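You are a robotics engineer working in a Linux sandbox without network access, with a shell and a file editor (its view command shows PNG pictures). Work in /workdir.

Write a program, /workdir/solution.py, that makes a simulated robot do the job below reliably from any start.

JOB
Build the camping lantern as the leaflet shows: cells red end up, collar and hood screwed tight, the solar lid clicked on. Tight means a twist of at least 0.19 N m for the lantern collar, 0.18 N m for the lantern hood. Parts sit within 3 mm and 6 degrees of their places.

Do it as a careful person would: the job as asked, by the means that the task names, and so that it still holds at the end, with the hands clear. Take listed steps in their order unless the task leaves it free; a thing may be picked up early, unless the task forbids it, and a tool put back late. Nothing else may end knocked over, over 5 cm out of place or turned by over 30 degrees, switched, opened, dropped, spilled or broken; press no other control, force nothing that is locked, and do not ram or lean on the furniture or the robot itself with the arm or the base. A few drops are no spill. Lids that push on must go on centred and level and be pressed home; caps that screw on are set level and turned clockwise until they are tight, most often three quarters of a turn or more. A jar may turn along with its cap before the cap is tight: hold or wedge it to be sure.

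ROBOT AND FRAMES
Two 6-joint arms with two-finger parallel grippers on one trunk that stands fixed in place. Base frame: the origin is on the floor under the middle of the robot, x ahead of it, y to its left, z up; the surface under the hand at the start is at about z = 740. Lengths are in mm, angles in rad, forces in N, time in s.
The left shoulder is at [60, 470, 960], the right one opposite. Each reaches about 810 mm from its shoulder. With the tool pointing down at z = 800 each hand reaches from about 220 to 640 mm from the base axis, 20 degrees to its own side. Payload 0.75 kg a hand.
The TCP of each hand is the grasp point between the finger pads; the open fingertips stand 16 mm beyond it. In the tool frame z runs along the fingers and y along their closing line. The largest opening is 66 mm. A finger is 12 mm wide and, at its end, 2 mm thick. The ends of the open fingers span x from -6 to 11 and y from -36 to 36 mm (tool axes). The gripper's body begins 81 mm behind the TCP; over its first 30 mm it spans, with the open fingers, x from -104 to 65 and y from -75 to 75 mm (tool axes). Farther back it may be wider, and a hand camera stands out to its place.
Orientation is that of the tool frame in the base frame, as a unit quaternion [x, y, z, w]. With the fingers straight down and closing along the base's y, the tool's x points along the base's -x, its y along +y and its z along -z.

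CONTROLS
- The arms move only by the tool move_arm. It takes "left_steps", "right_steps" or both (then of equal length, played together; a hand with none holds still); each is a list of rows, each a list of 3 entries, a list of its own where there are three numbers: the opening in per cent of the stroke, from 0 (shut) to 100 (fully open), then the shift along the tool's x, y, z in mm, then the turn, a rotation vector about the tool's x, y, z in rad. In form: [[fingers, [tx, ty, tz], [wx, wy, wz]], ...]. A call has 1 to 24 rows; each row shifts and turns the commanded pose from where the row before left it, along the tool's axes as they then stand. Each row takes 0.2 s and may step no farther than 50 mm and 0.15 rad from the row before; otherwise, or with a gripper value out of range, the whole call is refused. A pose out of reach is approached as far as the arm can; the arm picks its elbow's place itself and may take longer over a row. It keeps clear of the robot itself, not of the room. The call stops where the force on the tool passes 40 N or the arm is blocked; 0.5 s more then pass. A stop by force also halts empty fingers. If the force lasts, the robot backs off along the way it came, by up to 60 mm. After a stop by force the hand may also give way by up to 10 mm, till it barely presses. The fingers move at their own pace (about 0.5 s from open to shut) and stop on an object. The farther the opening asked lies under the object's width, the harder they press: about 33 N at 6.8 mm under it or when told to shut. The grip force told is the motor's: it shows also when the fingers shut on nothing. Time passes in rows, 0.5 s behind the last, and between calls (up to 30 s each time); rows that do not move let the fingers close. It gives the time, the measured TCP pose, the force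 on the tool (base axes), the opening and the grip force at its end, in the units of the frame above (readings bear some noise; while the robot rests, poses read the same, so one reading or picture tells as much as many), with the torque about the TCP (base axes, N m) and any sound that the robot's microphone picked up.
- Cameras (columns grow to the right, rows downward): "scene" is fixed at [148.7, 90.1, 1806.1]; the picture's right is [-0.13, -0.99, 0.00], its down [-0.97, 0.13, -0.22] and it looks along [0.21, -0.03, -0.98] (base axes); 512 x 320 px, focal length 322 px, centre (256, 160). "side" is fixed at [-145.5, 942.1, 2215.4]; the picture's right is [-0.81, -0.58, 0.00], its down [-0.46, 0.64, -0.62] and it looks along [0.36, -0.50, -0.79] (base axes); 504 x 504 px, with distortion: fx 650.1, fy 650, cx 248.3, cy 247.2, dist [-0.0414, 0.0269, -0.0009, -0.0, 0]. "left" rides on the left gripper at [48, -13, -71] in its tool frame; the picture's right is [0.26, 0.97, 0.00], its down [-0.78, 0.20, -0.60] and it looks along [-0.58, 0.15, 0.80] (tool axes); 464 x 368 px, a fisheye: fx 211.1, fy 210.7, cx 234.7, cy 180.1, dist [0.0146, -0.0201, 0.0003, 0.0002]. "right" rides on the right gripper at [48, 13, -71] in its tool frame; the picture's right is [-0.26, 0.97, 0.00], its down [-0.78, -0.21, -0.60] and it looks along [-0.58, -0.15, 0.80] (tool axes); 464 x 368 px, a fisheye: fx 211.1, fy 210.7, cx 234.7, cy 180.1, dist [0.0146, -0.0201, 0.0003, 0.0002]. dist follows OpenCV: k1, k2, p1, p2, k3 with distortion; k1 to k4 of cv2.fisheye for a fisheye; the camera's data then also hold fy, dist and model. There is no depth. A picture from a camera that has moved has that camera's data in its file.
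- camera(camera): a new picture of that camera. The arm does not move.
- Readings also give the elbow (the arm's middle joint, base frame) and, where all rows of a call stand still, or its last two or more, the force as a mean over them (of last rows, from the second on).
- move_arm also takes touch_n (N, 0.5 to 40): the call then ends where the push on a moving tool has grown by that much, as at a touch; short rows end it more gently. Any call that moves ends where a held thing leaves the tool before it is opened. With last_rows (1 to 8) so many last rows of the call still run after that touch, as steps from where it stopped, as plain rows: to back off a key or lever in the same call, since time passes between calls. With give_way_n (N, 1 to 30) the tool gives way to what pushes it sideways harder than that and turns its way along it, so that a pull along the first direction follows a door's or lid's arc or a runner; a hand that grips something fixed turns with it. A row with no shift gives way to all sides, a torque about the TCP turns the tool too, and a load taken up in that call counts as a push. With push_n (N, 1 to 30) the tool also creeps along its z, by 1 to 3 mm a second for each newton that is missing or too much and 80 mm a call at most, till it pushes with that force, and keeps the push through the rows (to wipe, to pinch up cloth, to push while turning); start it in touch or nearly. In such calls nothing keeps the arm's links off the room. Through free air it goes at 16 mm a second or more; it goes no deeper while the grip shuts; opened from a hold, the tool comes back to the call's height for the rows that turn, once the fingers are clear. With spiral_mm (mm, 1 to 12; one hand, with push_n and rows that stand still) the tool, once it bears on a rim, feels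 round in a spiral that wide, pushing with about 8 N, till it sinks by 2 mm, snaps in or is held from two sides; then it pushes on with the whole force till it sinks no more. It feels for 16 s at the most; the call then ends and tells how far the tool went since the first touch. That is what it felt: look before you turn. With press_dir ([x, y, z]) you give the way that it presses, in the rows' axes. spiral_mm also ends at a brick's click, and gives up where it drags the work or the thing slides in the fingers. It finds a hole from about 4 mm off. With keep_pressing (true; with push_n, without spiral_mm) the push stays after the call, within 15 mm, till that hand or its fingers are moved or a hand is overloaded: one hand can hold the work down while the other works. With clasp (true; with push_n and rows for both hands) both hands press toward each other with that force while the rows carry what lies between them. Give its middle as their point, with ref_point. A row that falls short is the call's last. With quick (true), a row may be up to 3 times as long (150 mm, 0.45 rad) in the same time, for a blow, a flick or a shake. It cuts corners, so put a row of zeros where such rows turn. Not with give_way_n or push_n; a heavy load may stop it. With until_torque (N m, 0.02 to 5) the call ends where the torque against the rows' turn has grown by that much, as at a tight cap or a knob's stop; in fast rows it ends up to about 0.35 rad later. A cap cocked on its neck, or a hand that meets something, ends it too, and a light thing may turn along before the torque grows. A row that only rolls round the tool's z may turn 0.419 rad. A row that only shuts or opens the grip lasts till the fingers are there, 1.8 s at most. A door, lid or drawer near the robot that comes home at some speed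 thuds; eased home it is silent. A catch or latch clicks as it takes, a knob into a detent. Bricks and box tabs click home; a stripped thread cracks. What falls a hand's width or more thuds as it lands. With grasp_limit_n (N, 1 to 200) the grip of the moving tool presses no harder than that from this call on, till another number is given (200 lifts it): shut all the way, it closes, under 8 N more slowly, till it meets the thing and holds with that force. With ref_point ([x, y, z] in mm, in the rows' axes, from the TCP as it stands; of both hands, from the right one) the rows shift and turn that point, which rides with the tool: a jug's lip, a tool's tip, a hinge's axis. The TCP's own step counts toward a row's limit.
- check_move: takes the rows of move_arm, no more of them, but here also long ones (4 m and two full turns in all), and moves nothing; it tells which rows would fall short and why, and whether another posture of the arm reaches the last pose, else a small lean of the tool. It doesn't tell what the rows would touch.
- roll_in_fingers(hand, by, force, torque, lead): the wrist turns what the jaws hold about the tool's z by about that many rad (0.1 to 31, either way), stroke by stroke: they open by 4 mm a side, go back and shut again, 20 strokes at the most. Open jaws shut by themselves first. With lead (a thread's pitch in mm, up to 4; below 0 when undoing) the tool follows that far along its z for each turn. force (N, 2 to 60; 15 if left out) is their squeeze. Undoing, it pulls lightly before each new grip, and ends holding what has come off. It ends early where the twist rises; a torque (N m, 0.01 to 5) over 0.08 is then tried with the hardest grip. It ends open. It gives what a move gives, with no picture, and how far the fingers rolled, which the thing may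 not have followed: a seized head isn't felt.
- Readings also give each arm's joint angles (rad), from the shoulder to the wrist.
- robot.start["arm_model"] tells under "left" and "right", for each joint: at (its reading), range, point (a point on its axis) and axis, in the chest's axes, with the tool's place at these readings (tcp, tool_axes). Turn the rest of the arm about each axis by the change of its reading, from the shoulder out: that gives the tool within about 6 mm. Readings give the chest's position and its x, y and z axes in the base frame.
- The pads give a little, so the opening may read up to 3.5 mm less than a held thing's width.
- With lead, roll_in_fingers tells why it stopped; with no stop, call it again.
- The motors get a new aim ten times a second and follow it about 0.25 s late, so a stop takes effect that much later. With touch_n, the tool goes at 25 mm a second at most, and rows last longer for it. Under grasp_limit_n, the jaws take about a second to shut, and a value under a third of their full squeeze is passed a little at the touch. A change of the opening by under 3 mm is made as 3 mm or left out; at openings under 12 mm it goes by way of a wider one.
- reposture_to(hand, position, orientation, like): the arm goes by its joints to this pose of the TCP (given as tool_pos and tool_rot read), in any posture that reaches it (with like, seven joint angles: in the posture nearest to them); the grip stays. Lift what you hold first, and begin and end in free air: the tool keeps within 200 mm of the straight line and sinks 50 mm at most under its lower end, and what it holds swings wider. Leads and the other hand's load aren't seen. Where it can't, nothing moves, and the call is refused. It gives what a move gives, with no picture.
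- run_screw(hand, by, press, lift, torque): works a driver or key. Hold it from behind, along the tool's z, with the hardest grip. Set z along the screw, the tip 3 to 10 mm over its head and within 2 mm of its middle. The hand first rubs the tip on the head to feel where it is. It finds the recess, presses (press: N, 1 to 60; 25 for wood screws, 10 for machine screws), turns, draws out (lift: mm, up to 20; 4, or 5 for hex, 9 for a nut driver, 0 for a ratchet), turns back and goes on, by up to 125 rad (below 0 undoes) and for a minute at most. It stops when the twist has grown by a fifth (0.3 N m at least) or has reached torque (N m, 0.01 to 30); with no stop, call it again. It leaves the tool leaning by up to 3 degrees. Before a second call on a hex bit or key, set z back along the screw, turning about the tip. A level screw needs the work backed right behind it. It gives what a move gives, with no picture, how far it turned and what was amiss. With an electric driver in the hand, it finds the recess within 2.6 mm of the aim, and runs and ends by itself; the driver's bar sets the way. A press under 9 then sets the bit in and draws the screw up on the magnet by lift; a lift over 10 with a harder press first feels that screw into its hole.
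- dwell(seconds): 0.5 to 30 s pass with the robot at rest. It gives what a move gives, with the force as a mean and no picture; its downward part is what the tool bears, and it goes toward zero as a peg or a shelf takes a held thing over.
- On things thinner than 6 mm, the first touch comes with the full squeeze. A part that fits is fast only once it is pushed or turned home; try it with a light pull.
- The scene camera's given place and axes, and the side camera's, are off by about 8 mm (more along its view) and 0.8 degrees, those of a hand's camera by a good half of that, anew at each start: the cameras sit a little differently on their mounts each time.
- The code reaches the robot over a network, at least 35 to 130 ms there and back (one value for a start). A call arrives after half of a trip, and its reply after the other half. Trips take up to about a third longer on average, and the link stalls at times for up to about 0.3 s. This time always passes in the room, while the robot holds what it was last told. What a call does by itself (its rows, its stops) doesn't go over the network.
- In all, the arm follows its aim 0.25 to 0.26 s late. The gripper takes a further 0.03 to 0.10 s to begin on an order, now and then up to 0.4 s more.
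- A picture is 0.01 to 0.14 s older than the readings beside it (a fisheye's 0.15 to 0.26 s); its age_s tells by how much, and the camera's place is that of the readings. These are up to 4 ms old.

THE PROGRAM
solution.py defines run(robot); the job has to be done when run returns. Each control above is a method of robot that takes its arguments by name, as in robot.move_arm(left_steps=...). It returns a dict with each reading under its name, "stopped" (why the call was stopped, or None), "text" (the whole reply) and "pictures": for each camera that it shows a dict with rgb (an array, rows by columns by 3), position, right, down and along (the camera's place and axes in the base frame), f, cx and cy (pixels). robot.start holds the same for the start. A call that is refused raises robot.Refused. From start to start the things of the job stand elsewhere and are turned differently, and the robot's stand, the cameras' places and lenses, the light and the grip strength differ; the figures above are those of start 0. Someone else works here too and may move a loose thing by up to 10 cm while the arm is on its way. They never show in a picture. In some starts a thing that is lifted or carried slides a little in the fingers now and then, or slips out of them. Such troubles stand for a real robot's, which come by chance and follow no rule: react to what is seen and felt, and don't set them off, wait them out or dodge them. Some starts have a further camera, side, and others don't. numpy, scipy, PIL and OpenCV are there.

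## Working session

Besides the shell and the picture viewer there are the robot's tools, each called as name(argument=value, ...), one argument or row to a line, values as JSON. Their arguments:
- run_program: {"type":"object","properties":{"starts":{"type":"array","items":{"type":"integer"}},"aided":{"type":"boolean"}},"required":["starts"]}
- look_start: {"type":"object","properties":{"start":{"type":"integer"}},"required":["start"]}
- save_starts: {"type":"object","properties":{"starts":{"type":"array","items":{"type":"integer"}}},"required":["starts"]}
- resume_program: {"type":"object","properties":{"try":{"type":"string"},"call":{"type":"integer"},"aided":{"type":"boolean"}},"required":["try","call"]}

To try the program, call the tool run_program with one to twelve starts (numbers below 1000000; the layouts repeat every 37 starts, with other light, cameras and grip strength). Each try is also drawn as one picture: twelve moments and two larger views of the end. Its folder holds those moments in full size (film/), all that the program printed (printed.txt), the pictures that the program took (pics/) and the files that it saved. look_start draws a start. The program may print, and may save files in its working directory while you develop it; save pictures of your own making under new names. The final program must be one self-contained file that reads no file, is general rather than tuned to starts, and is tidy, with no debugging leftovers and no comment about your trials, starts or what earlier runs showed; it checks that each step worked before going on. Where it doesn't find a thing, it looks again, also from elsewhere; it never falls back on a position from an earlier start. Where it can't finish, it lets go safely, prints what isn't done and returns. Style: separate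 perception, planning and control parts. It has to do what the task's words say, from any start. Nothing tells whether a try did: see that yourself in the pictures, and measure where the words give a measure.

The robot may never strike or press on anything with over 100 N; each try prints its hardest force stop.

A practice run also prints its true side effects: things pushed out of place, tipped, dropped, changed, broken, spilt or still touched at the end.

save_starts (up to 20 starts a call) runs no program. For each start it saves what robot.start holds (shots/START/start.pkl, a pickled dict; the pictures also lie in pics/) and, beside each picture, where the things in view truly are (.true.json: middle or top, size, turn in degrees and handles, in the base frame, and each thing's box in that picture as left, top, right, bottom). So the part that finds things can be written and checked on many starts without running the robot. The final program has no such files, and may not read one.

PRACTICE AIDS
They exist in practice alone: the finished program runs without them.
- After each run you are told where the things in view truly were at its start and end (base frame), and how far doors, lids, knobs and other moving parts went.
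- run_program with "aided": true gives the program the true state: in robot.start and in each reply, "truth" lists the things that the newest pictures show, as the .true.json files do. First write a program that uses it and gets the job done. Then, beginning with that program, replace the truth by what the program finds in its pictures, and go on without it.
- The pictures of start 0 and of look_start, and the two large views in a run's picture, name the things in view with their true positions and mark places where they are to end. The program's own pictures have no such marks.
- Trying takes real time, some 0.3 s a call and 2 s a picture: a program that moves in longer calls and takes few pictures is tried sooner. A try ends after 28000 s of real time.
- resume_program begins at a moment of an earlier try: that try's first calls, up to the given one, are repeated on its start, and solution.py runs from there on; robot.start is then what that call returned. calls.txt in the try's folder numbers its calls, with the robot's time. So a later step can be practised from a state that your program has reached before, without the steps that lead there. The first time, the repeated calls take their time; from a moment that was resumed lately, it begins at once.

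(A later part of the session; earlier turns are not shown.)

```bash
    """The table, and points on everything that a hand could meet on it. Where there is no mat, a rack may be."""

    RACK = 20.0

    def __init__(self, scene, things):
        low = GRID[~scene.bare & (scene.looks > 2)]
        self.points = np.concatenate([scene.leaflet, low + UP * self.RACK, *(thing.points for thing in things)])

    def clearance(self, tool, opening, held=None):
        """How far the hand, and what it holds, is from the nearest of them. The fingers may go down to the table."""
        local = tool.inv()(self.points[norm(self.points - tool((0, 0, -50))) < 170])
        boxes, mirrored = hand_boxes(opening), np.c_[local[:, 0], np.abs(local[:, 1]), local[:, 2]]
        gaps = norm(mirrored - np.clip(mirrored, boxes[:, :1], boxes[:, 1:]))
        over_table = (boxes[3:] * tool.R[2]).min(1).sum(1).min() + tool.p[2] - TABLE
        return min(gaps.min(initial=40), held.distance(local).min(initial=40) if held else 40, over_table)

    def crossing(self, start, goal, opening, held=None):
        """The lowest level at which the tool can cross from above one pose to above another."""
        way = start.twist_to(goal)
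        level = min(start.p[2], goal.p[2])
        for share in np.linspace(0, 1, int(norm(way[:2]) / 12 + norm(way[3:]) / 0.15) + 2):
            pose = start.nudged(way * share)
            while level < CEILING and self.clearance(pose.at_level(level), opening, held) < 14:
                level += 6
        return level


class Grasp:
    """A way for one arm to take a part."""

    def __init__(self, model, facing, lean):
        self.model, self.facing, self.lean, self.cost = model, facing, lean, 0.0

    def pose(self, thing):
        tilt = abs(np.sin(self.lean))
        if thing.upright:
            pad = 0.0 if thing.kind in ("collar", "hood") else 2.0
            height = GRIP_HEIGHT[thing.kind] - FINGERTIP * (1 - np.cos(self.lean)) + 6 * tilt
            return tool_pose(thing.pose(UP * height), self.facing, self.lean) @ Pose((-pad, 0, 0))
        facing = self.facing + wrap(bearing(thing.pose.axis) - self.facing, np.pi)
        tip = tool_pose(thing.pose(UP * thing.shape.height * 0.6), facing, self.lean)
        return tip.at_level(TABLE + max(thing.shape.radius - 9, 0) + 1 + 6 * tilt) @ Pose((-2.5, 0, -FINGERTIP))

    def rights(self, thing):
        """Whether the wrist is far enough toward a part's top end to stand it up."""
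        return self.pose(thing).axis @ thing.pose.axis < -0.6


def grasps(scene, models, thing, leans):
    """The ways to take a part, the best first."""
    obstacles, found = Obstacles(scene, scene.besides(thing)), []
    for model in models:
        if not thing.upright:
            facings, leans = bearing(thing.pose.axis) + np.array([0, np.pi]), np.arange(-38, 47, 7) * DEG
        elif thing.shape.corners:
            facings = bearing(thing.pose.R[:, 1]) + np.arange(0, 360, 60) * DEG
        else:
            facings = outward(model, thing.pose.p) + np.arange(0, 360, 15) * DEG
        for grasp in (Grasp(model, facing, lean) for facing in facings for lean in leans):
            pose = grasp.pose(thing)
            slack = model.slack(pose)
            clearance = obstacles.clearance(pose, opening_for(thing)) if slack > 0 else 0
            if clearance > 0.5:
                grasp.cost = (20 * ramp(clearance, 12, 0) ** 2 + 6 * abs(grasp.lean) + 2 * ramp(slack, 20, 0)
                              + 0.3 * wrap(grasp.facing - outward(model, pose.p)) ** 2 + 15 * (not grasp.rights(thing)))
                found.append(grasp)
    found.sort(key=lambda grasp: grasp.cost)
    return (grasp for grasp in found if can_come_down(grasp.model, grasp.pose(thing), hover_height(thing)))


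def can_come_down(model, pose, level):
    return all(model.posture(end) is not None for end in (pose, within_reach(model, pose.at_level(level))))


def free_room(scene, things):
    """For each place on the table, how far it is from where the mat ends or from one of the things."""
    room = cv2.distanceTransform(scene.bare.astype(np.uint8), cv2.DIST_L2, 5) * GRID_STEP
    benches = cv2.connectedComponents((room > 20).astype(np.uint8))[1]
    room[benches != np.bincount(benches[benches > 0]).argmax()] = 0
    for thing in things:
        room = np.minimum(room, norm((GRID - thing.middle)[..., :2]) - (thing.shape.radius if thing.upright else 35))
    return room


def spare_reach(model, places, height):
    """How much farther than these places an arm reaches, with its tool upright at a height over the table."""
    wrists = places * (1, 1, 0) + UP * (TABLE + height + norm(model.chain.wrist))
    return model.chain.reach - norm(wrists - model.chain.shoulder - model.errors[6:])


def can_build(model, place, kind):
    return spare_reach(model, place, 155 + GRIP_HEIGHT[kind]) > -5


def choose_site(scene, models, foot):
    """Where to build: a roomy place that both arms reach, or else one of them."""
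    room = free_room(scene, scene.besides(foot))
    worse, better = np.sort([spare_reach(model, GRID, 205) for model in models], 0)
    cost = (6 * ramp(room, 85, 45) ** 2 + 100 * ramp(room, 45, 25) + 200 * ((better < 8) | (better > 250))
            + 4 * ramp(worse, 12, 6) + 2 * (worse < 8) * ramp(better, 60, 8)
            + np.abs(GRID[..., 1]) / 150 + norm(GRID - foot.pose.p) / 1000)
    return GRID.reshape(-1, 3)[cost.argmin()]


def relay_places(scene, thing, takers):
    """Places to set a part down for one of the arms to take it from straight above, the best first."""
    room = free_room(scene, scene.besides(thing)) - thing.shape.radius
    spare = np.max([spare_reach(model, GRID, 120) for model in takers], 0)
    cost = (20 * ramp(room, 40, 10) ** 2 + 100 * ((room < 10) | (spare < 15) | (spare > 300)) + ramp(spare, 50, 15)
            + norm(GRID - thing.pose.p) / 100 + np.abs(GRID[..., 1]) / 200)
    for other in scene.besides(thing):
        if other.kind in ("foot", "collar"):
            cost += 10 * ramp(norm((GRID - other.pose.p)[..., :2]), 130, 90)
    places = []
    while cost.min() < 100 and len(places) < 40:
        places.append(GRID.reshape(-1, 3)[cost.argmin()])
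        cost[norm(GRID - places[-1]) < 25] = np.inf
    return places


def placings(model, held, now, places, obstacles):
    """Poses of the tool that stand the held part on a place, the best first; then those that lay it there."""
    upright = (now @ held.pose).levelled().R
    stands = ([Pose(place, rot(UP * turn) @ upright) for turn in np.arange(0, 360, 15) * DEG] for place in places)
    flat = (now @ held.pose).R
    lays = ([Pose(place + UP * held.shape.width / 2, rot(UP * (outward(model, place) + turn - bearing(flat[:, 2]))) @ flat)
             @ Pose(-UP * held.shape.height / 2) for turn in (np.pi / 2, -np.pi / 2)]
            for place in places if abs(flat[2, 2]) < 0.2)
    for ends in itertools.chain(stands, lays):
        found = []
        for pose in (end @ held.pose.inv() for end in ends):
            if model.slack(pose) > 0 and pose.axis[2] < -0.55 and can_come_down(model, pose, pose.p[2] + 60):
                clearance = obstacles.clearance(pose, opening_for(held), held)
                twist = wrap(bearing(-pose.R[:, 0]) - outward(model, pose.p))
                if clearance > 4:
                    cost = 20 * ramp(clearance, 14, 0) ** 2 + 0.2 * norm(now.twist_to(pose)[3:]) + 0.3 * twist ** 2
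                    found.append((cost, pose))
        yield from (pose for _, pose in sorted(found, key=lambda entry: entry[0]))


class Search:
    """Where to feel next for a mouth that lies a little off from where it was seen."""

    OFFSETS = np.stack(np.meshgrid(*[np.arange(-5, 5.01, 0.2)] * 2), -1)

    def __init__(self):
        self.odds = (1 + (norm(self.OFFSETS) / 1.3) ** 2) ** -2.5

    def best(self):
        return self.OFFSETS.reshape(-1, 2)[cv2.GaussianBlur(self.odds, (0, 0), 2.5).argmax()]

    def missed(self, offset):
        self.odds *= 1 - 0.85 * np.exp(-(norm(self.OFFSETS - offset) / 0.9) ** 2)
E
cat > src/g_job.py <<'E'
from f_control import *  # build:drop

# ======================================================================================
# The job
# ======================================================================================

# Poses of the left hand, mirrored for the right: x, y, z, facing and lean in degrees.
PARKED = (300, 420, 1020, 0, 0)
OVER_MAT = (330, 100, 920, -90, -10)
SURVEY = ((330, 0, 1000, 0, 15), (330, 200, 1000, 0, 15), (330, 400, 1000, 0, 15), (430, 400, 950, 0, 20),
          (270, 420, 900, -80, 20), (260, 220, 900, -30, 30), (290, 60, 900, 30, 30), (410, 0, 900, 70, -30),
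          (260, -30, 900, -40, 0), (420, -80, 900, -50, 30), (430, 160, 900, -170, 20), (420, 200, 900, -180, -20),
          (430, 150, 950, 0, 15))
SEARCH = ((330, 0, 1000, 0, 10), (330, 200, 1000, 0, 0), (330, 400, 1000, 0, 0), (430, 400, 960, 0, 20),
          (430, 220, 960, 0, 20), (430, 60, 960, -15, 20))
ATTEMPTS = 7


def standard_pose(arm, entry):
    x, y, z, facing, lean = entry
    sign = 1 if arm.side == "left" else -1
    return tool_pose((x, y * sign, z), facing * sign * DEG, lean * DEG)


class Builder:
    """Carries out the leaflet's steps. Each raises a Setback where it doesn't work, and can then be begun anew."""

    def __init__(self, robot):
        self.arms = [Arm(robot, side) for side in SIDES]
        self.models = [arm.model for arm in self.arms]
        self.arm = self.arms[0]
        self.scene = self.site = None
        self.twists = []

    # ---- getting about

    def use(self, model):
        """The arm of a model, with the other one out of its way."""
        for arm in self.arms:
            if arm.model is model:
                self.arm = arm
            else:
                self.park(arm)
        return self.arm

    def park(self, arm):
        if norm(arm.pose.p - standard_pose(arm, PARKED).p) > 60:
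            self.travel(arm, standard_pose(arm, PARKED))

    def travel(self, arm, goal):
        """Goes up, across and down: a part is carried low, and an empty hand goes over everything."""
        start, level = arm.pose, TABLE + 150
        if self.scene:
            lowest = Obstacles(self.scene, self.scene.everything).crossing(start, goal, arm.gap, arm.held)
            level = lowest if arm.held or norm((goal.p - start.p)[:2]) < 60 else max(lowest, level)
        corners = [pose.at_level(level) for pose in (start, goal) if level > pose.p[2] + 2]
        arm.move(*(within_reach(arm.model, pose) for pose in (*corners, goal)))

    def look(self, arm):
        view = arm.look()
        self.scene.update(view)
        return view

    # ---- finding things

    def survey(self):
        """Looks the table over with both hands, and calibrates them on what they see."""
        views = []
        for model in self.models:
            arm = self.use(model)
            arm.move(standard_pose(arm, OVER_MAT))
            fingers = []
            for opening in (26, 40, 53, FULL_OPENING):
                arm.grip(opening)
                fingers.append(arm.look())
            if not fit_mount(model, fingers):
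                raise Setback("the fingers don't show clearly")
            for entry in SURVEY:
                arm.move(standard_pose(arm, entry), stride=30)
                views.append(arm.look())
        things = calibrate(self.models, [seen for view in views for seen in standing_parts(view, MARKS, UNCALIBRATED)])
        if things is None:
            raise Setback("too few parts are in sight")
        self.scene = Scene(views, things)
        for kind in filter(self.scene.missing, MARKS):
            self.scene.discover(views, kind)
        note("things", *[f"{t.kind}{t.pose.p.round()}" for t in self.scene.things])  # build:note

    def look_round(self):
        """Views from above, the nearest first. A hand that holds a part does all the looking."""
        arms = [self.arm] if self.arm.held else sorted(self.arms, key=lambda arm: arm is not self.arm)
        for arm in arms:
            poses = [standard_pose(arm, entry) for entry in SEARCH]
            while poses:
                poses.sort(key=lambda pose: -norm(pose.p - arm.pose.p))
                self.travel(self.use(arm.model), poses.pop())
                yield self.look(arm)

    def find(self, kind):
        """The loose parts of a kind. Looks round first if one has just gone from its place, or none is known."""
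        scene, views = self.scene, []
        if scene.lost or not scene.loose(kind):
            wanted = scene.lost | {kind}
            for view in self.look_round():
                views.append(view)
                wanted |= scene.lost
                for missing in filter(scene.missing, wanted):
                    scene.discover(views, missing)
                if not any(map(scene.missing, wanted)):
                    break
            note("FOUND", wanted, len(views), *[f"{t.kind}{t.pose.p.round()}" for t in scene.things])  # build:note
            scene.lost.clear()
        if not scene.loose(kind):
            raise Setback(f"no {kind} is in sight")
        return scene.loose(kind)

    def locate_lantern(self, view):
        lantern = self.scene.lantern
        if not lantern.locate(view):
            found = any(lantern.seek(view) for view in self.look_round())
            raise Setback("the lantern has been moved" if found else "the lantern isn't in sight")

    # ---- taking and setting down

    def close_on(self, arm, thing, pose):
        """Goes down round a part from above it, and grips it."""
        arm.opening = opening_for(thing)
        arm.settle(pose.at_level(thing.shoulder + FINGERTIP + 8), 1.2)
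        if arm.lower(pose, 7) > 5:
            raise Setback(f"the fingers met something beside the {thing.kind}")
        arm.settle(pose)
        arm.grip(0)
        note("gap", thing.kind, arm.gap, arm.pose.inv()(pose.p))  # build:note
        if not arm.grips(thing):
            raise Setback(f"the fingers missed the {thing.kind}")
        held = thing.within(arm.pose.inv())
        arm.held = Thing(thing.kind, held.pose.shifted(-held.middle * (0, 1, 0)))

    def take(self, thing, grasp):
        arm = self.use(grasp.model)
        note("TAKE", thing.kind, arm.side, thing.pose.p, thing.pose.axis, grasp.facing / DEG, grasp.lean / DEG, grasp.cost)  # build:note
        arm.opening = FULL_OPENING
        self.travel(arm, grasp.pose(thing).at_level(hover_height(thing)))
        if not self.scene.locate(self.look(arm), thing):
            raise Setback(f"the {thing.kind} isn't where it was")
        self.close_on(arm, thing, grasp.pose(thing))
        self.scene.things.remove(thing)
        arm.rise(arm.pose.p[2] + 22)
        self.check_held(arm, arm.look())
        return arm

    def check_held(self, arm, view):
        """Makes sure that the part is still held, and notes where it has slid to."""
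        if not arm.grips(arm.held):
            raise Setback(f"the {arm.held.kind} slipped out")
        locate_held(view)

    def let_go(self, arm, *beside):
        """Opens the fingers a little and goes straight up. Gives the part where it was left."""
        thing = arm.held.within(arm.pose)
        arm.release(min(thing.shape.width + 10, FULL_OPENING))
        arm.rise(hover_height(thing, *beside))
        return thing

    def set_down(self, arm, places):
        """Stands the held part on the first of the places that the hand gets to, or else lays it there."""
        held = arm.held
        pose = next(placings(arm.model, held, arm.pose, places, Obstacles(self.scene, self.scene.everything)), None)
        if pose is None:
            raise Setback(f"there is no place for the {held.kind}")
        end = pose @ held.pose
        note("SET", held.kind, end.p, end.axis, pose.axis)  # build:note
        self.travel(arm, pose.shifted(UP * 15))
        self.check_held(arm, self.look(arm))
        slid = pose @ held.pose
        pose = Pose(end.p, rot(swing(slid.axis, end.axis)) @ slid.R) @ held.pose.inv()
        arm.lower(pose.shifted(-UP * 2), 3)
        note("rest", arm.pose.p - pose.p, arm.force)  # build:note
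        thing = self.let_go(arm)
        self.scene.things.append(Thing(held.kind, Pose(thing.pose.at_level(end.p[2]).p, end.R)))

    def fetch(self, kind):
        """Gets a part into a hand that reaches the site, from straight above, by way of the table if need be."""
        site = self.scene.lantern.pose.p if self.scene.lantern else self.site
        builders = [model for model in self.models if can_build(model, site, kind)]
        if not builders:
            raise Setback("the lantern is out of reach")
        for _ in range(6):
            if not self.arm.held:
                thing = min(self.find(kind), key=lambda thing: norm(thing.middle - site) + 1000 * (not thing.upright))
                grasp = next(grasps(self.scene, builders, thing, [0]), None)
                if grasp is None or grasp.cost > 10:
                    grasp = next(grasps(self.scene, self.models, thing, np.arange(0, 53, 4) * DEG), None)
                if grasp is None:
                    raise Setback(f"no hand gets at the {kind}")
                self.take(thing, grasp)
            arm = self.arm
            if arm.model in builders and arm.held.pose.axis[2] < -np.cos(3.5 * DEG):
                return arm
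            self.set_down(arm, relay_places(self.scene, arm.held.within(arm.pose), builders))
        raise Setback(f"the {kind} doesn't come within reach")

    def place_foot(self):
        if not self.arm.held:
            self.site = choose_site(self.scene, self.models, self.find("foot")[0])
        arm = self.fetch("foot")
        self.set_down(arm, [self.site])
        foot = self.scene.loose("foot")[0]
        if not self.scene.locate(self.look(arm), foot):
            raise Setback("the foot doesn't stand where it was set")
        self.scene.things.remove(foot)
        self.scene.lantern = Lantern(foot.pose)

    # ---- putting parts on the lantern

    def insert(self, arm, at, facing):
        """Lowers the held part onto its place on the lantern, feeling for the way. Gives the tool's pose there."""
        lantern, held = self.scene.lantern, arm.held

        def pose_at(offset, height):
            upright = (tool_pose((0, 0, 0), facing) @ held.pose).levelled()
            return Pose(lantern.pose(at) + (*offset, height), upright.R) @ held.pose.inv()

        aside = heading(facing)[:2] * (45 if held.shape.radius > 20 else 25 if held.kind == "tower" else 0)
        self.travel(arm, pose_at(aside, lantern.height + 16))
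        view = self.look(arm)
        self.check_held(arm, view)
        self.locate_lantern(view)
        arm.settle(pose_at((0, 0), lantern.height + 7), 1.2)
        search, level, goal = Search(), MOUTH[held.kind], LODGED[held.kind]
        arm.lower(pose_at((0, 0), level + 3))
        for _ in range(20):
            offset = search.best()
            arm.settle(pose_at(offset, level + 2.5), 0.6)
            if arm.lower(pose_at(offset, level - 5), 2.5) < 2.5 or arm.force[2] < 4:
                arm.lower(pose_at(offset, goal - 2), 4)
            end = arm.pose(held.pose.p) - lantern.pose(at)
            note("PECK", held.kind, offset, end, arm.force)  # build:note
            if not arm.grips(held):
                raise Setback(f"the {held.kind} slipped out")
            if end[2] < goal + 2.5:
                return pose_at(offset, end[2])
            level = end[2]
            search.missed(end[:2])
        raise Setback(f"the {held.kind} doesn't go on")

    def put(self, kind):
        """Puts a part on the lantern. A cap also gets its first turns, and the lid a first push."""
        lantern, arm = self.scene.lantern, self.fetch(kind)
        at, facing = np.zeros(3), outward(arm.model, lantern.pose.p)
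        if kind == "cell":
            at = CELL_HOLES[len(lantern.parts) - 1]
            facing += wrap(bearing(lantern.pose.R @ at) - facing, np.pi)
        else:
            facing += STROKE / 2 if kind in ("collar", "hood") else 100 * DEG * (1 if arm.side == "left" else -1)
        pose = self.insert(arm, at, facing)
        if kind in ("collar", "hood"):
            self.twists = []
            arm.screw(pose, self.twists)
        if kind == "lid":
            note("CLICK", arm.press(pose, 18))  # build:note
        thing = self.let_go(arm, *lantern.things).within(lantern.pose.inv())
        lantern.parts.append(Thing(kind, Pose(at + UP * SEAT[kind], thing.pose.levelled().R)))
        arm.grip(FULL_OPENING)
        lantern.measure_top(self.look(arm))

    def tighten(self, kind):
        """Screws the topmost part down stroke by stroke, with a fresh look and grip for each."""
        lantern, arm = self.scene.lantern, self.arm
        for _ in range(8):
            grasp = Grasp(arm.model, outward(arm.model, lantern.pose.p) + STROKE / 2, 0)
            arm.opening = FULL_OPENING
            self.travel(arm, grasp.pose(lantern.things[-1]).at_level(lantern.things[-1].shoulder + FINGERTIP + 20))
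            view = self.look(arm)
            self.locate_lantern(view)
            lantern.measure_top(view)
            pose = grasp.pose(lantern.things[-1])
            self.close_on(arm, lantern.things[-1], pose)
            tight = arm.screw(pose, self.twists)
            lantern.pose = Pose(self.let_go(arm).pose.at_level(TABLE).p, lantern.pose.R)
            if tight:
                if abs(lantern.measure_top(self.look(arm)) - SEAT[kind]) > 2.5:
                    raise Setback(f"the {kind} binds before it is down")
                return
        raise Setback(f"the {kind} doesn't get tight")

    def press_lid(self):
        lantern, arm = self.scene.lantern, self.arm
        arm.grip(0)
        lid = lantern.things[-1]
        pose = Pose(lid.pose.p + UP * (lid.shape.height + FINGERTIP), arm.pose.R) @ Pose((-2.5, 0, 0))
        arm.settle(pose.shifted(UP * 6))
        arm.lower(pose.shifted(-UP * 4), 3)
        note("CLICK2", arm.press(pose, 30))  # build:note
        arm.rise(hover_height(lid))
        arm.grip(FULL_OPENING)
        lantern.measure_top(self.look(arm))

    # ---- setbacks

    def recover(self):
        """Gets the working hand clear, keeping hold of a loose part."""
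        arm = self.arm
        if arm.held and not (arm.grips(arm.held) and self.scene.missing(arm.held.kind)):
            self.scene.lost.add(arm.held.kind)
            arm.held = None
        if not arm.held:
            arm.release(min(arm.gap + 8, FULL_OPENING))
        arm.rise(min(arm.pose.p[2] + 30, max(arm.pose.p[2], TABLE + 200)))

    def attempt(self, step, *arguments):
        for left in reversed(range(ATTEMPTS)):
            try:
                return step(*arguments)
            except Setback as setback:
                note("SETBACK", setback)  # build:note
                if not left:
                    raise
            self.recover()


def run(robot):
    builder = Builder(robot)
    builder.attempt(builder.survey)
    builder.attempt(builder.place_foot)
    for kind in ("cell", "cell", "cell", "collar", "tower", "globe", "cone", "hood", "lid"):
        builder.attempt(builder.put, kind)
        if kind in ("collar", "hood"):
            builder.attempt(builder.tighten, kind)
    builder.attempt(builder.press_lid)
    builder.park(builder.arm)
E
cd tools && cat > t.py <<'E'
from ed import sub
sub('a','def rot(w):','''def bearing(v):
    return np.arctan2(v[1], v[0])


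def rot(w):''','''    def nudged(self''','''    def at_level(self, z):
        return Pose((*self.p[:2], z), self.R)

    def nudged(self''')
sub('b',('    @property\n    def middle','    @property\n    def points'),'''    @property
    def middle(self):
        return self.pose(UP * self.shape.body / 2)

    @property
    def shoulder(self):
        """The level of the top of its body."""
        return self.pose.p[2] + (self.shape.body if self.upright else self.shape.radius)

''','''        self.corners, self.bores,''','''        self.body = self.profile[self.profile[:, 0] > 4, 1].max()
        self.corners, self.bores,''')
sub('d',
'self.things, self.lantern = things, None','self.things, self.lantern, self.lost = things, None, set()',
'''                    self.things.remove(thing)
        self.chart(view)
''','''                    self.forget(thing)
        self.chart(view)

    def forget(self, thing):
        note("FORGET", thing.kind, thing.pose.p)  # build:note
        self.things = [other for other in self.things if other is not thing]
        self.lost.add(thing.kind)

    def loose(self, kind):
        return [thing for thing in self.things if thing.kind == kind]
''',
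'''            thing.pose = sighting.thing.pose
        return sighting.score > 0.5
''','''            thing.pose = sighting.thing.pose
        else:
            self.forget(thing)
        return thing in self.things
''',
('class Lantern:',None),'''def locate_held(view):
    """Corrects the pose of the part in the hand."""
    held, view.held = view.held, None
    fit = Fit([view], [Thing(held.kind, Pose())], held.pose, (1.5, 0.5, 1.5, 0.01, 0.03, 0.1), (10, 5, 2), in_hand=True)
    note("inhand", fit.support, fit.expected, held.pose.twist_to(fit.pose) * [1, 1, 1, 57, 57, 57], fit.pose.p)  # build:note
    if fit.support > 0.4:
        held.pose = fit.pose
    view.held = held


class Lantern:
    """The foot, and the parts that are on it, given in its frame."""

    def __init__(self, pose):
        self.pose, self.parts = pose, [Thing("foot", Pose())]

    @property
    def things(self):
        return [part.within(self.pose) for part in self.parts]

    @property
    def height(self):
        return max(part.pose.p[2] + part.shape.height for part in self.parts)

    def locate(self, view, place=None):
        """Corrects the pose from a picture. Tells whether the lantern is where it was, or near the place."""
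        start = Pose(self.pose.p if place is None else place, self.pose.R).at_level(TABLE).levelled()
        fit = max((Fit([view], self.parts, start @ Pose(R=rot(UP * turn)), ON_TABLE, (12, 8, 4, 2))
                   for turn in (0, -0.6, 0.6)), key=lambda fit: fit.matched)
        note("lantern", fit.support, fit.expected, self.pose.twist_to(fit.pose), fit.pose.p)  # build:note
        if fit.support > 0.35:
            self.pose = fit.pose
        return fit.support > 0.35

    def seek(self, view):
        """Finds the lantern anywhere in a picture, by its uppermost wide part."""
        part = [part for part in self.parts if part.shape.radius > 20][-1]
        colour, height, inner, outer = MARKS[part.kind]
        return any(self.locate(view, place) for place in marked_places(view, colour, part.pose.p[2] + height, inner, outer))

    def measure_top(self, view):
        """Corrects the pose of the newest part from a picture. Gives the height of its underside."""
        self.locate(view)
        *below, top = self.things
        sighting = Sighting(view, top, (1, 1, 5, 0.005, 0.005, 0.5), below)
        note("TOP", top.kind, sighting.fit.support, sighting.fit.expected, self.pose.inv()(sighting.thing.pose.p), sighting.thing.pose.p[2] - TABLE)  # build:note
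        if sighting.fit.support > 0.35:
            self.parts[-1].pose = (self.pose.inv() @ sighting.thing.pose).levelled()
        return self.things[-1].pose.p[2] - TABLE
''')
E
python3 t.py && cd .. && python3 tools/build.py dev/rec.py && cat tools/plan1.py
```

```text
from det3 import *
ims=[]
for s in STARTS:
    sc,M=pickle.load(open(f'scene{s}.pkl','rb'));t0=time.time()
    foot=[t for t in sc.things if t.kind=='foot'][0];site=choose_site(sc,M,foot);out=[];P=[site]
    B=[m for m in M if can_build(m,site)]
    for t in sc.things:
        g=next(grasps(sc,B,t,[0]),None)
        if not g or g.cost>10:
            g=next(grasps(sc,M,t,np.arange(0,56,8)*DEG),None);P.append(next(relay_places(sc,t,B)))
            out.append(f'{t.kind} {g and round(g.lean/DEG)} {g and round(g.cost)};')
    print(s,site,len(B),*out,round(time.time()-t0));ims.append(draw(sc,P));cv2.circle(ims[-1],(int((676-site[1])/4),int((816-site[0])/4)),7,(255,0,255))
mont(ims,'/workdir/pics/m.png',3,1.5,STARTS)
```

```bash
cd /workdir && ls && wc -l src/* && ls runs tools
```

```text
dev
pics
runs
shots
solution.py
src
start0
tools
  166 src/a_geometry.py
  239 src/b_shapes.py
  250 src/c_vision.py
  316 src/d_scene.py
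  204 src/e_planning.py
  190 src/f_control.py
  331 src/g_job.py
 1696 total
runs:
003_start0
004_start0
005_start0
005_start37
005_start74
006_start0
007_start12
007_start13
007_start16
007_start23
007_start24
007_start28
007_start31
007_start33
007_start34
007_start35
007_start4
007_start7
008_start13
008_start35
008_start7
009_start13
009_start35
009_start7
010_start13
010_start35
010_start7

tools:
aims.py
bear.py
build.py
cal0.py
cal007.pkl
cal1.py
cal2.py
cal2b.py
data.py
design.py
det1.py
det1v.py
det2.py
det3.py
dims.py
dims2.py
ed.py
fing.py
fix007.py
head0.py
kin.py
lag.py
lag2.py
lay.py
mont.py
plan1.py
plot.py
sag.pkl
sag.py
scene12.pkl
scene13.pkl
scene16.pkl
scene23.pkl
scene24.pkl
scene28.pkl
scene31.pkl
scene33.pkl
scene34.pkl
scene35.pkl
scene4.pkl
scene7.pkl
show.py
stiff.py
t.py
tr.py
v0.py
```

```bash
cd /workdir && cat src/a_geometry.py src/b_shapes.py
```

```text
"""Builds the camping lantern: three cells, collar, lamp tower, globe, mirror cone, hood and solar lid.

The file has five parts: geometry, perception, planning, control and the job itself.
Lengths are in mm, angles in rad, forces in N and torques in N m.
"""
import itertools

import cv2
import numpy as np
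from scipy.optimize import least_squares
from scipy.spatial.transform import Rotation

# ======================================================================================
# Geometry
# ======================================================================================

note = lambda *a: None  # build:drop
TABLE = 740.0
UP = np.array([0.0, 0.0, 1.0])
DEG = np.pi / 180
SIDES = ("left", "right")
JOINTS = [0, 1, 3, 4, 5, 6]


def norm(v):
    return np.linalg.norm(v, axis=-1)


def unit(v):
    v = np.asarray(v, float)
    return v / np.maximum(norm(v), 1e-12)[..., None]


def wrap(angle, period=2 * np.pi):
    return (angle + period / 2) % period - period / 2


def ramp(x, zero, one):
    return np.clip((x - zero) / (one - zero), 0, 1)


def heading(angle):
    return np.stack([np.cos(angle), np.sin(angle), np.zeros_like(angle, float)], -1)


def bearing(v):
    return np.arctan2(v[1], v[0])


def rot(w):
    """The matrix of a rotation vector."""
    return cv2.Rodrigues(np.asarray(w, float))[0]


def rotvec(R):
    return Rotation.from_matrix(R).as_rotvec()


def swing(a, b):
    """The shortest rotation vector that takes direction a to direction b."""
    axis = np.cross(a, b)
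    return unit(axis) * np.arctan2(norm(axis), np.dot(a, b))


class Pose:
    """A rigid transform."""

    def __init__(self, p=(0, 0, 0), R=None):
        self.p = np.array(p, float)
        self.R = np.eye(3) if R is None else R

    def __matmul__(self, other):
        return Pose(self.R @ other.p + self.p, self.R @ other.R)

    def __call__(self, points):
        return np.asarray(points, float) @ self.R.T + self.p

    @property
    def axis(self):
        return self.R[:, 2]

    def inv(self):
        return Pose(-self.R.T @ self.p, self.R.T)

    def shifted(self, by):
        return Pose(self.p + by, self.R)

    def at_level(self, z):
        return Pose((*self.p[:2], z), self.R)

    def nudged(self, twist):
        """Shifted by twist[:3] and turned about its origin by twist[3:], both in the outer axes."""
        return Pose(self.p + twist[:3], rot(twist[3:]) @ self.R)

    def turned(self, w, about):
        return Pose(about + rot(w) @ (self.p - about), rot(w) @ self.R)

    def levelled(self):
        return Pose(self.p, rot(swing(self.axis, UP)) @ self.R)

    def twist_to(self, other):
        return np.r_[other.p - self.p, rotvec(other.R @ self.R.T)]


class Chain:
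    """The nominal kinematics of one arm."""

    def __init__(self, start, side):
        model = start["arm_model"][side]
        chest = np.array(start["chest position"], float)
        self.at = np.array(model["at"])[JOINTS]
        self.range = np.array(model["range"])[JOINTS]
        self.points = np.array(model["point"])[JOINTS] + chest
        self.axes = unit(np.array(model["axis"])[JOINTS])
        self.tool = Pose(model["tcp"] + chest, Rotation.from_matrix(np.array(model["tool_axes"]).T).as_matrix())
        self.shoulder = self.points[1]
        self.wrist = self.tool.inv()(self.points[4])
        self.reach = norm(self.points[2] - self.points[1]) + norm(self.points[4] - self.points[2]) - 16

    def links(self, q):
        """The tool's pose, and a point and the direction of each joint's axis."""
        link, points, axes = Pose(), [], []
        for point, axis, angle in zip(self.points, self.axes, q - self.at):
            points.append(link(point))
            axes.append(link.R @ axis)
            turn = rot(axis * angle)
            link = link @ Pose(point - turn @ point, turn)
        return link @ self.tool, np.array(points), np.array(axes)

    def forward(self, q):
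        return self.links(q)[0]

    def jacobian(self, q):
        tool, points, axes = self.links(q)
        return tool, np.vstack([np.cross(axes, tool.p - points).T, axes.T])

    def inverse(self, pose, q):
        """Joint angles near q that give the pose, or None."""
        q = np.array(q, float)
        for _ in range(40):
            tool, J = self.jacobian(q)
            step = np.linalg.lstsq(J, tool.twist_to(pose), rcond=None)[0]
            size = np.abs(step).max()
            q += step * min(1, 0.3 / max(size, 1e-9))
            if size < 1e-4:
                return q
        return None

    def allows(self, q):
        """Whether a posture keeps off the joints' limits, a straight elbow and a straight wrist."""
        margin = np.array([0.15, 0.05, 0.15, 0.15, 0.12, 0.15])
        inside = np.all((q > self.range[:, 0] + margin) & (q < self.range[:, 1] - margin))
        return inside and q[4] > 0.25 and self.stretch(self.forward(q)) < self.reach + 9

    def guess(self, pose):
        """A rough posture for a pose: the elbow up, the wrist bent down."""
        here, there = self.points[4] - self.shoulder, pose(self.wrist) - self.shoulder
        slew = wrap(np.arctan2(there[1], there[0]) - np.arctan2(here[1], here[0]))
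        q = np.array([self.at[0] + slew * self.axes[0, 2], 0.3, 1.3, 0.0, 1.3, 0.0])
        tool, _, axes = self.links(q)
        q[5] = rotvec(rot(swing(pose.axis, tool.axis)) @ pose.R @ tool.R.T) @ axes[5]
        return q

    def stretch(self, pose):
        """How far the wrist is from the shoulder."""
        return norm(pose(self.wrist) - self.shoulder)
from a_geometry import *  # build:drop


# ======================================================================================
# Perception: what the things look like
# ======================================================================================

MAT_COLOUR = np.array([80.0, 145.0, 122.0])


def tint(rgb, name):
    """How much white-balanced pixels look like a colour: 0 to 1, or a level for "bright", "black" and "rim"."""
    if name.startswith("not "):
        return 1 - tint(rgb, name[4:])
    r, g, b = rgb[..., 0] + 4, rgb[..., 1] + 4, rgb[..., 2] + 4
    if name == "green":
        return ramp(b / g, 0.74, 0.52) * ramp(r / g, 0.85, 0.7) * ramp(g, 25, 45)
    if name == "yellow":
        return ramp(b / r, 0.92, 0.65) * ramp(r / g, 0.68, 0.86) * ramp(r / g, 1.55, 1.35) * ramp(g, 40, 65)
    if name == "red":
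        return ramp(r / g, 1.05, 1.4) * ramp(b / g, 0.55, 0.75) * ramp(r, 50, 80)
    if name == "pale":
        return ramp(r / g, 0.64, 0.8) * ramp(r / g, 1.4, 1.15) * ramp(b / g, 0.55, 0.72) * ramp(g, 50, 80)
    if name == "silver":
        return ramp(r / g, 0.7, 0.86) * ramp(r / g, 1.4, 1.15) * ramp(b / g, 0.6, 0.75)
    if name == "white":
        return tint(rgb, "silver") * ramp(r, 110, 170)
    if name == "dark":
        return ramp(np.maximum(r, g), 155, 115)
    if name == "glass":
        return ramp(r / g, 0.58, 0.66) * ramp(r / g, 1.2, 1.1) * ramp(b / g, 0.82, 0.88) * ramp(g, 50, 80)
    if name == "mat":
        return ramp(r / g, 0.76, 0.68) * ramp(b / g, 0.62, 0.72) * ramp(b / g, 1.1, 1.0) * ramp(g, 40, 60)
    if name == "bright":
        return np.log(r + g + b + 20) / 0.4
    if name == "black":
        return -np.log(g + 10) / 0.9
    return np.log(np.minimum(r, b) + 10) / 0.25


class Shape:
    """The edges, skin and bulk of a part, in its own frame: the origin is the middle of its underside.

    The profile runs up the outside; each entry is a radius, a height and the colour from there to the next.
    A part with corners is a prism, and its radii are those of its corners. The top may have bores, as
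    (x, y, radius), spots of another colour, as (x, y, radius, colour), and a square panel of some width.
    """

    def __init__(self, *profile, corners=0, bores=(), spots=(), panel=0.0, period=0.0):
        self.profile = np.array([entry[:2] for entry in profile], float)
        self.colours = [entry[2] for entry in profile[:-1]]
        self.radius, self.height = self.profile.max(0)
        self.body = self.profile[self.profile[:, 0] > 4, 1].max()
        self.corners, self.bores, self.period = corners, bores, period
        self.width = 2 * self.radius * (np.cos(np.pi / corners) if corners else 1)
        self.clear = "rim" in self.colours
        self.slopes = unit(np.diff(self.profile, axis=0))
        walls = [(a, b) for a, b in zip(self.profile, self.profile[1:]) if b[1] > a[1]]
        self.drums, self.hull = ([(pick(a[0], b[0]), a[1], b[1]) for a, b in walls] for pick in (min, max))
        creases = [self._ring(k) for k in range(1, len(profile) - 1)] + [self._bore(*bore) for bore in bores]
        if corners:
            creases.append(self._uprights())
        if panel:
            creases.append(self._panel(panel))
        if self.clear:
            points, out = self._around(self.radius - 1, 72)
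            creases = [self._crease(points + UP * self.height, (0 * out, UP), (-UP, out), ("", "rim"), True)]
        self.creases = [np.concatenate(column) for column in zip(*creases)]
        self.skin = self._skin(spots)

    def _around(self, radius, count):
        """Points round the axis and their outward directions."""
        angles = (np.arange(count) + 0.5) * 2 * np.pi / count
        if not self.corners:
            return heading(angles) * radius, heading(angles)
        off = wrap(angles, 2 * np.pi / self.corners)
        return heading(angles) * (radius * np.cos(np.pi / self.corners) / np.cos(off))[:, None], heading(angles - off)

    @staticmethod
    def _crease(points, normals, inward, colours, convex):
        count = len(points)
        return (points, np.stack(np.broadcast_arrays(*normals), 1), np.stack(np.broadcast_arrays(*inward), 1),
                np.array([colours] * count, dtype="U12"), np.full(count, convex))

    def _ring(self, k):
        radius, height = self.profile[k]
        points, out = self._around(radius, 72 if radius > 15 else 24)
        (ar, az), (br, bz) = self.slopes[k - 1:k + 1]
        return self._crease(points + UP * height, (out * az - UP * ar, out * bz - UP * br),
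                            (-out * ar - UP * az, out * br + UP * bz), self.colours[k - 1:k + 1], ar * bz > az * br)

    def _bore(self, x, y, radius):
        out = heading(np.linspace(0, 2 * np.pi, 24 if radius > 5 else 12, endpoint=False))
        return self._crease(out * radius + (x, y, self.height), (0 * out, UP), (-UP, out), ("", "bright"), True)

    def _panel(self, width):
        out = heading(np.repeat(np.arange(4), 11) * np.pi / 2)
        points = (out / 2 + np.cross(UP, out) * np.tile(np.linspace(-0.3, 0.3, 11), 4)[:, None]) * width
        return self._crease(points + UP * self.height, (0 * out, UP), (-UP, out), ("", "bright"), True)

    def _uprights(self):
        heights = np.arange(2, self.height, 4)
        half = np.pi / self.corners
        angles = np.repeat((2 * np.arange(self.corners) + 1) * half, len(heights))
        points = heading(angles) * self.radius + np.tile(heights, self.corners)[:, None] * UP
        return self._crease(points, (heading(angles - half), heading(angles + half)),
                            (heading(angles - half - np.pi / 2), heading(angles + half + np.pi / 2)),
                            self.colours[1:2] * 2, True)

    def _skin(self, spots):
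        patches = []
        for a, b, (dr, dz), colour in zip(self.profile, self.profile[1:], self.slopes, self.colours):
            bands = max(1, round(norm(b - a) / 5))
            for radius, height in a + (b - a) * (np.arange(bands)[:, None] + 0.5) / bands:
                points, out = self._around(radius, max(8, round(radius)))
                patches.append((points + UP * height, out * dz - UP * dr, np.full(len(points), "glass" if self.clear else colour, dtype="U12")))
        points, normals, colours = (np.concatenate(column) for column in zip(*patches))
        for x, y, radius, colour in spots:
            off = norm(points - (x, y, self.height)) / radius
            colours[off < 1.15], colours[off < 0.75] = "", colour
        return points, normals, colours

    def _flanks(self, eye):
        """Where the round walls turn away from the eye."""
        for a, b, colour in zip(self.profile, self.profile[1:], self.colours):
            if self.corners or not colour or b[1] - a[1] < 3:
                continue
            cosine = (a[0] + (eye[2] - a[1]) * (b[0] - a[0]) / (b[1] - a[1])) / max(np.hypot(*eye[:2]), 1e-6)
            if abs(cosine) < 1:
                count = round((b[1] - a[1]) / 3)
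                rz = a + (b - a) * (np.arange(count)[:, None] + 0.5) / count
                for sign in (1, -1):
                    out = np.tile(heading(np.arctan2(eye[1], eye[0]) + sign * np.arccos(cosine)), (count, 1))
                    yield (out * rz[:, :1] + UP * rz[:, 1:], unit(out * (b[0] - a[0]) + UP * (b[1] - a[1])), -out,
                           np.full(count, colour, dtype="U12"), np.ones(count, bool))

    def edges(self, eye):
        """The edges that face the eye: points, tangents, ways into the face, its colour, and if it's an outline."""
        points, normals, inward, colours, convex = self.creases
        facing = np.einsum("nki,ni->nk", normals, unit(eye - points))
        front = facing > 0
        outline = (front[:, 0] != front[:, 1]) & convex
        border = front.all(1) & (colours[:, 0] != colours[:, 1])
        shaded = (facing > 0.15).all(1) & ~border & convex & (normals[:, 1, 2] > 0.9)
        rows, face = np.arange(len(points)), (front[:, 1] & ~(border & (colours[:, 1] == ""))).astype(int)
        colour = np.where(shaded, "bright", colours[rows, face])
        keep = (outline | (border | shaded) & (norm(points[:, :2]) > 5)) & (colour != "")
        found = (points, np.cross(normals[:, 1], inward[:, 1]), inward[rows, face], colour, outline)
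        return [np.concatenate(column) for column in zip([column[keep] for column in found], *self._flanks(eye))]

    def hit(self, eye, points, beyond=False, margin=-0.25):
        """Whether the sight lines to the points pass through the part before them, or else beyond them."""
        way = points - eye
        a, b = np.maximum((way[:, :2] ** 2).sum(1), 1e-9), way[:, :2] @ eye[:2]
        rise = np.where(np.abs(way[:, 2]) < 1e-9, 1e-9, way[:, 2])
        hits = np.zeros(len(points), bool)
        for radius, low, high in self.drums:
            radius = radius * (np.cos(np.pi / self.corners) if self.corners else 1) + margin
            root = np.sqrt(np.maximum(b * b - a * (eye[:2] @ eye[:2] - radius ** 2), 0))
            ends = np.sort([(low - margin - eye[2]) / rise, (high + margin - eye[2]) / rise], 0)
            near, far = (-b - root) / a, (-b + root) / a
            wall = (far - near) / 1000
            for enter, leave in ((near, near + wall), (far - wall, far)) if self.clear else ((near, far),):
                enter, leave = np.maximum(enter, ends[0]), np.minimum(leave, ends[1])
                hits |= (enter < leave) & ((leave > 1) if beyond else (enter < 1) & (leave > 0))
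        return hits


CELL_HOLES = heading(np.arange(3) * 2 * np.pi / 3) * 14.0
SHAPES = {
    "foot": Shape((0, 0, ""), (29, 0, ""), (29, 1.6, "green"), (29, 29.8, "green"), (25.4, 29.8, "green"),
                  (25.4, 39.8, "green"), (0, 39.8), bores=[(x, y, 7.6) for x, y, _ in CELL_HOLES],
                  spots=[(x, y, 7.6, "dark") for x, y, _ in CELL_HOLES], period=2 * np.pi / 3),
    "cell": Shape((0, 0, ""), (7, 0, "pale"), (7, 39.5, "red"), (7, 48.5, "red"), (3, 48.5, ""), (0, 48.5)),
    "collar": Shape((0, 0, "yellow"), (29, 0, "yellow"), (29, 30, "yellow"), (23, 30, "yellow"),
                    (23, 36, "yellow"), (2.5, 36, ""), (2.5, 106, ""), (0, 106)),
    "tower": Shape((0, 0, "pale"), (10.5, 0, "pale"), (10.5, 40, "pale"), (0, 40), corners=6, bores=[(0, 0, 3)],
                   period=np.pi / 3),
    "globe": Shape((24.5, 0, ""), (26.5, 0, ""), (26.5, 60, "rim"), (24.5, 60, ""), (24.5, 0)),
    "cone": Shape((0, 0, ""), (12, 0, ""), (24, 14, ""), (27.2, 14, ""), (27.2, 18, "silver"), (0, 18),
                  bores=[(0, 0, 3)]),
    "hood": Shape((0, 0, "green"), (29, 0, "green"), (29, 13.7, "green"), (20, 13.7, "green"), (20, 17.8, "green"),
                  (0, 17.8), spots=[(0, 0, 24, "not dark")]),
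    "lid": Shape((0, 0, "yellow"), (26.2, 0, "yellow"), (26.2, 9.8, "yellow"), (0, 9.8),
                 spots=[(0, 0, 20, "not yellow")], panel=33.0, period=np.pi / 2),
}

# A finger, in the tool's axes, with y counted outward from where its tip touches.
FINGERTIP = 16.3
FINGER_SECTIONS = np.array([[(x, y, z) for x in xs for y in ys] for xs, ys, z in (
    ((-2, 8), (0, 2.2), FINGERTIP), ((-21, 19), (5, 25), -36), ((-26, 29), (6, 31), -47), ((-28, 29), (7, 36), -60),
    ((-24, 24), (8, 42), -81))], float)
# Its sharp edges: both ends, the way into the finger, and the least opening at which each finger shows them.
FINGER_EDGES = (((-2.9, 0.3, 13.5), (-26.0, 6.7, -50.5), (1, 0, 0), 0, 50),
                ((-1.0, 0.0, 16.3), (6.0, 0.0, 16.3), (0, 0, -1), 0, 50),
                ((8.7, 3.8, 12.5), (16.5, 20.6, -26.5), (-1, 0, -1), 0, 0),
                ((13.0, 7.2, -55.7), (19.0, 7.2, -55.7), (0, 0, -1), 0, np.inf),
                ((7.4, 4.7, -30.5), (10.0, 6.0, -43.5), (1, 0, 0), 0, np.inf))


class Thing:
    """A part and its pose: in the base frame, or in the tool's frame while it is held."""

    def __init__(self, kind, pose):
        self.kind, self.pose = kind, pose

    @property
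    def shape(self):
        return SHAPES[self.kind]

    @property
    def upright(self):
        return self.pose.axis[2] > 0.9

    @property
    def middle(self):
        return self.pose(UP * self.shape.body / 2)

    @property
    def shoulder(self):
        """The level of the top of its body."""
        return self.pose.p[2] + (self.shape.body if self.upright else self.shape.radius)

    @property
    def points(self):
        return self.pose(self.shape.skin[0])

    def distance(self, points):
        """How far points are from the part's bulk."""
        local = self.pose.inv()(points)
        out, up = norm(local[..., :2]), local[..., 2]
        return np.min([np.hypot(np.maximum(out - radius, 0), np.clip(up, low, high) - up)
                       for radius, low, high in self.shape.hull], 0)

    def overlaps(self, other):
        return norm((self.middle - other.middle)[:2]) < 0.7 * (self.shape.radius + other.shape.radius)

    def within(self, frame):
        return Thing(self.kind, frame @ self.pose)
```

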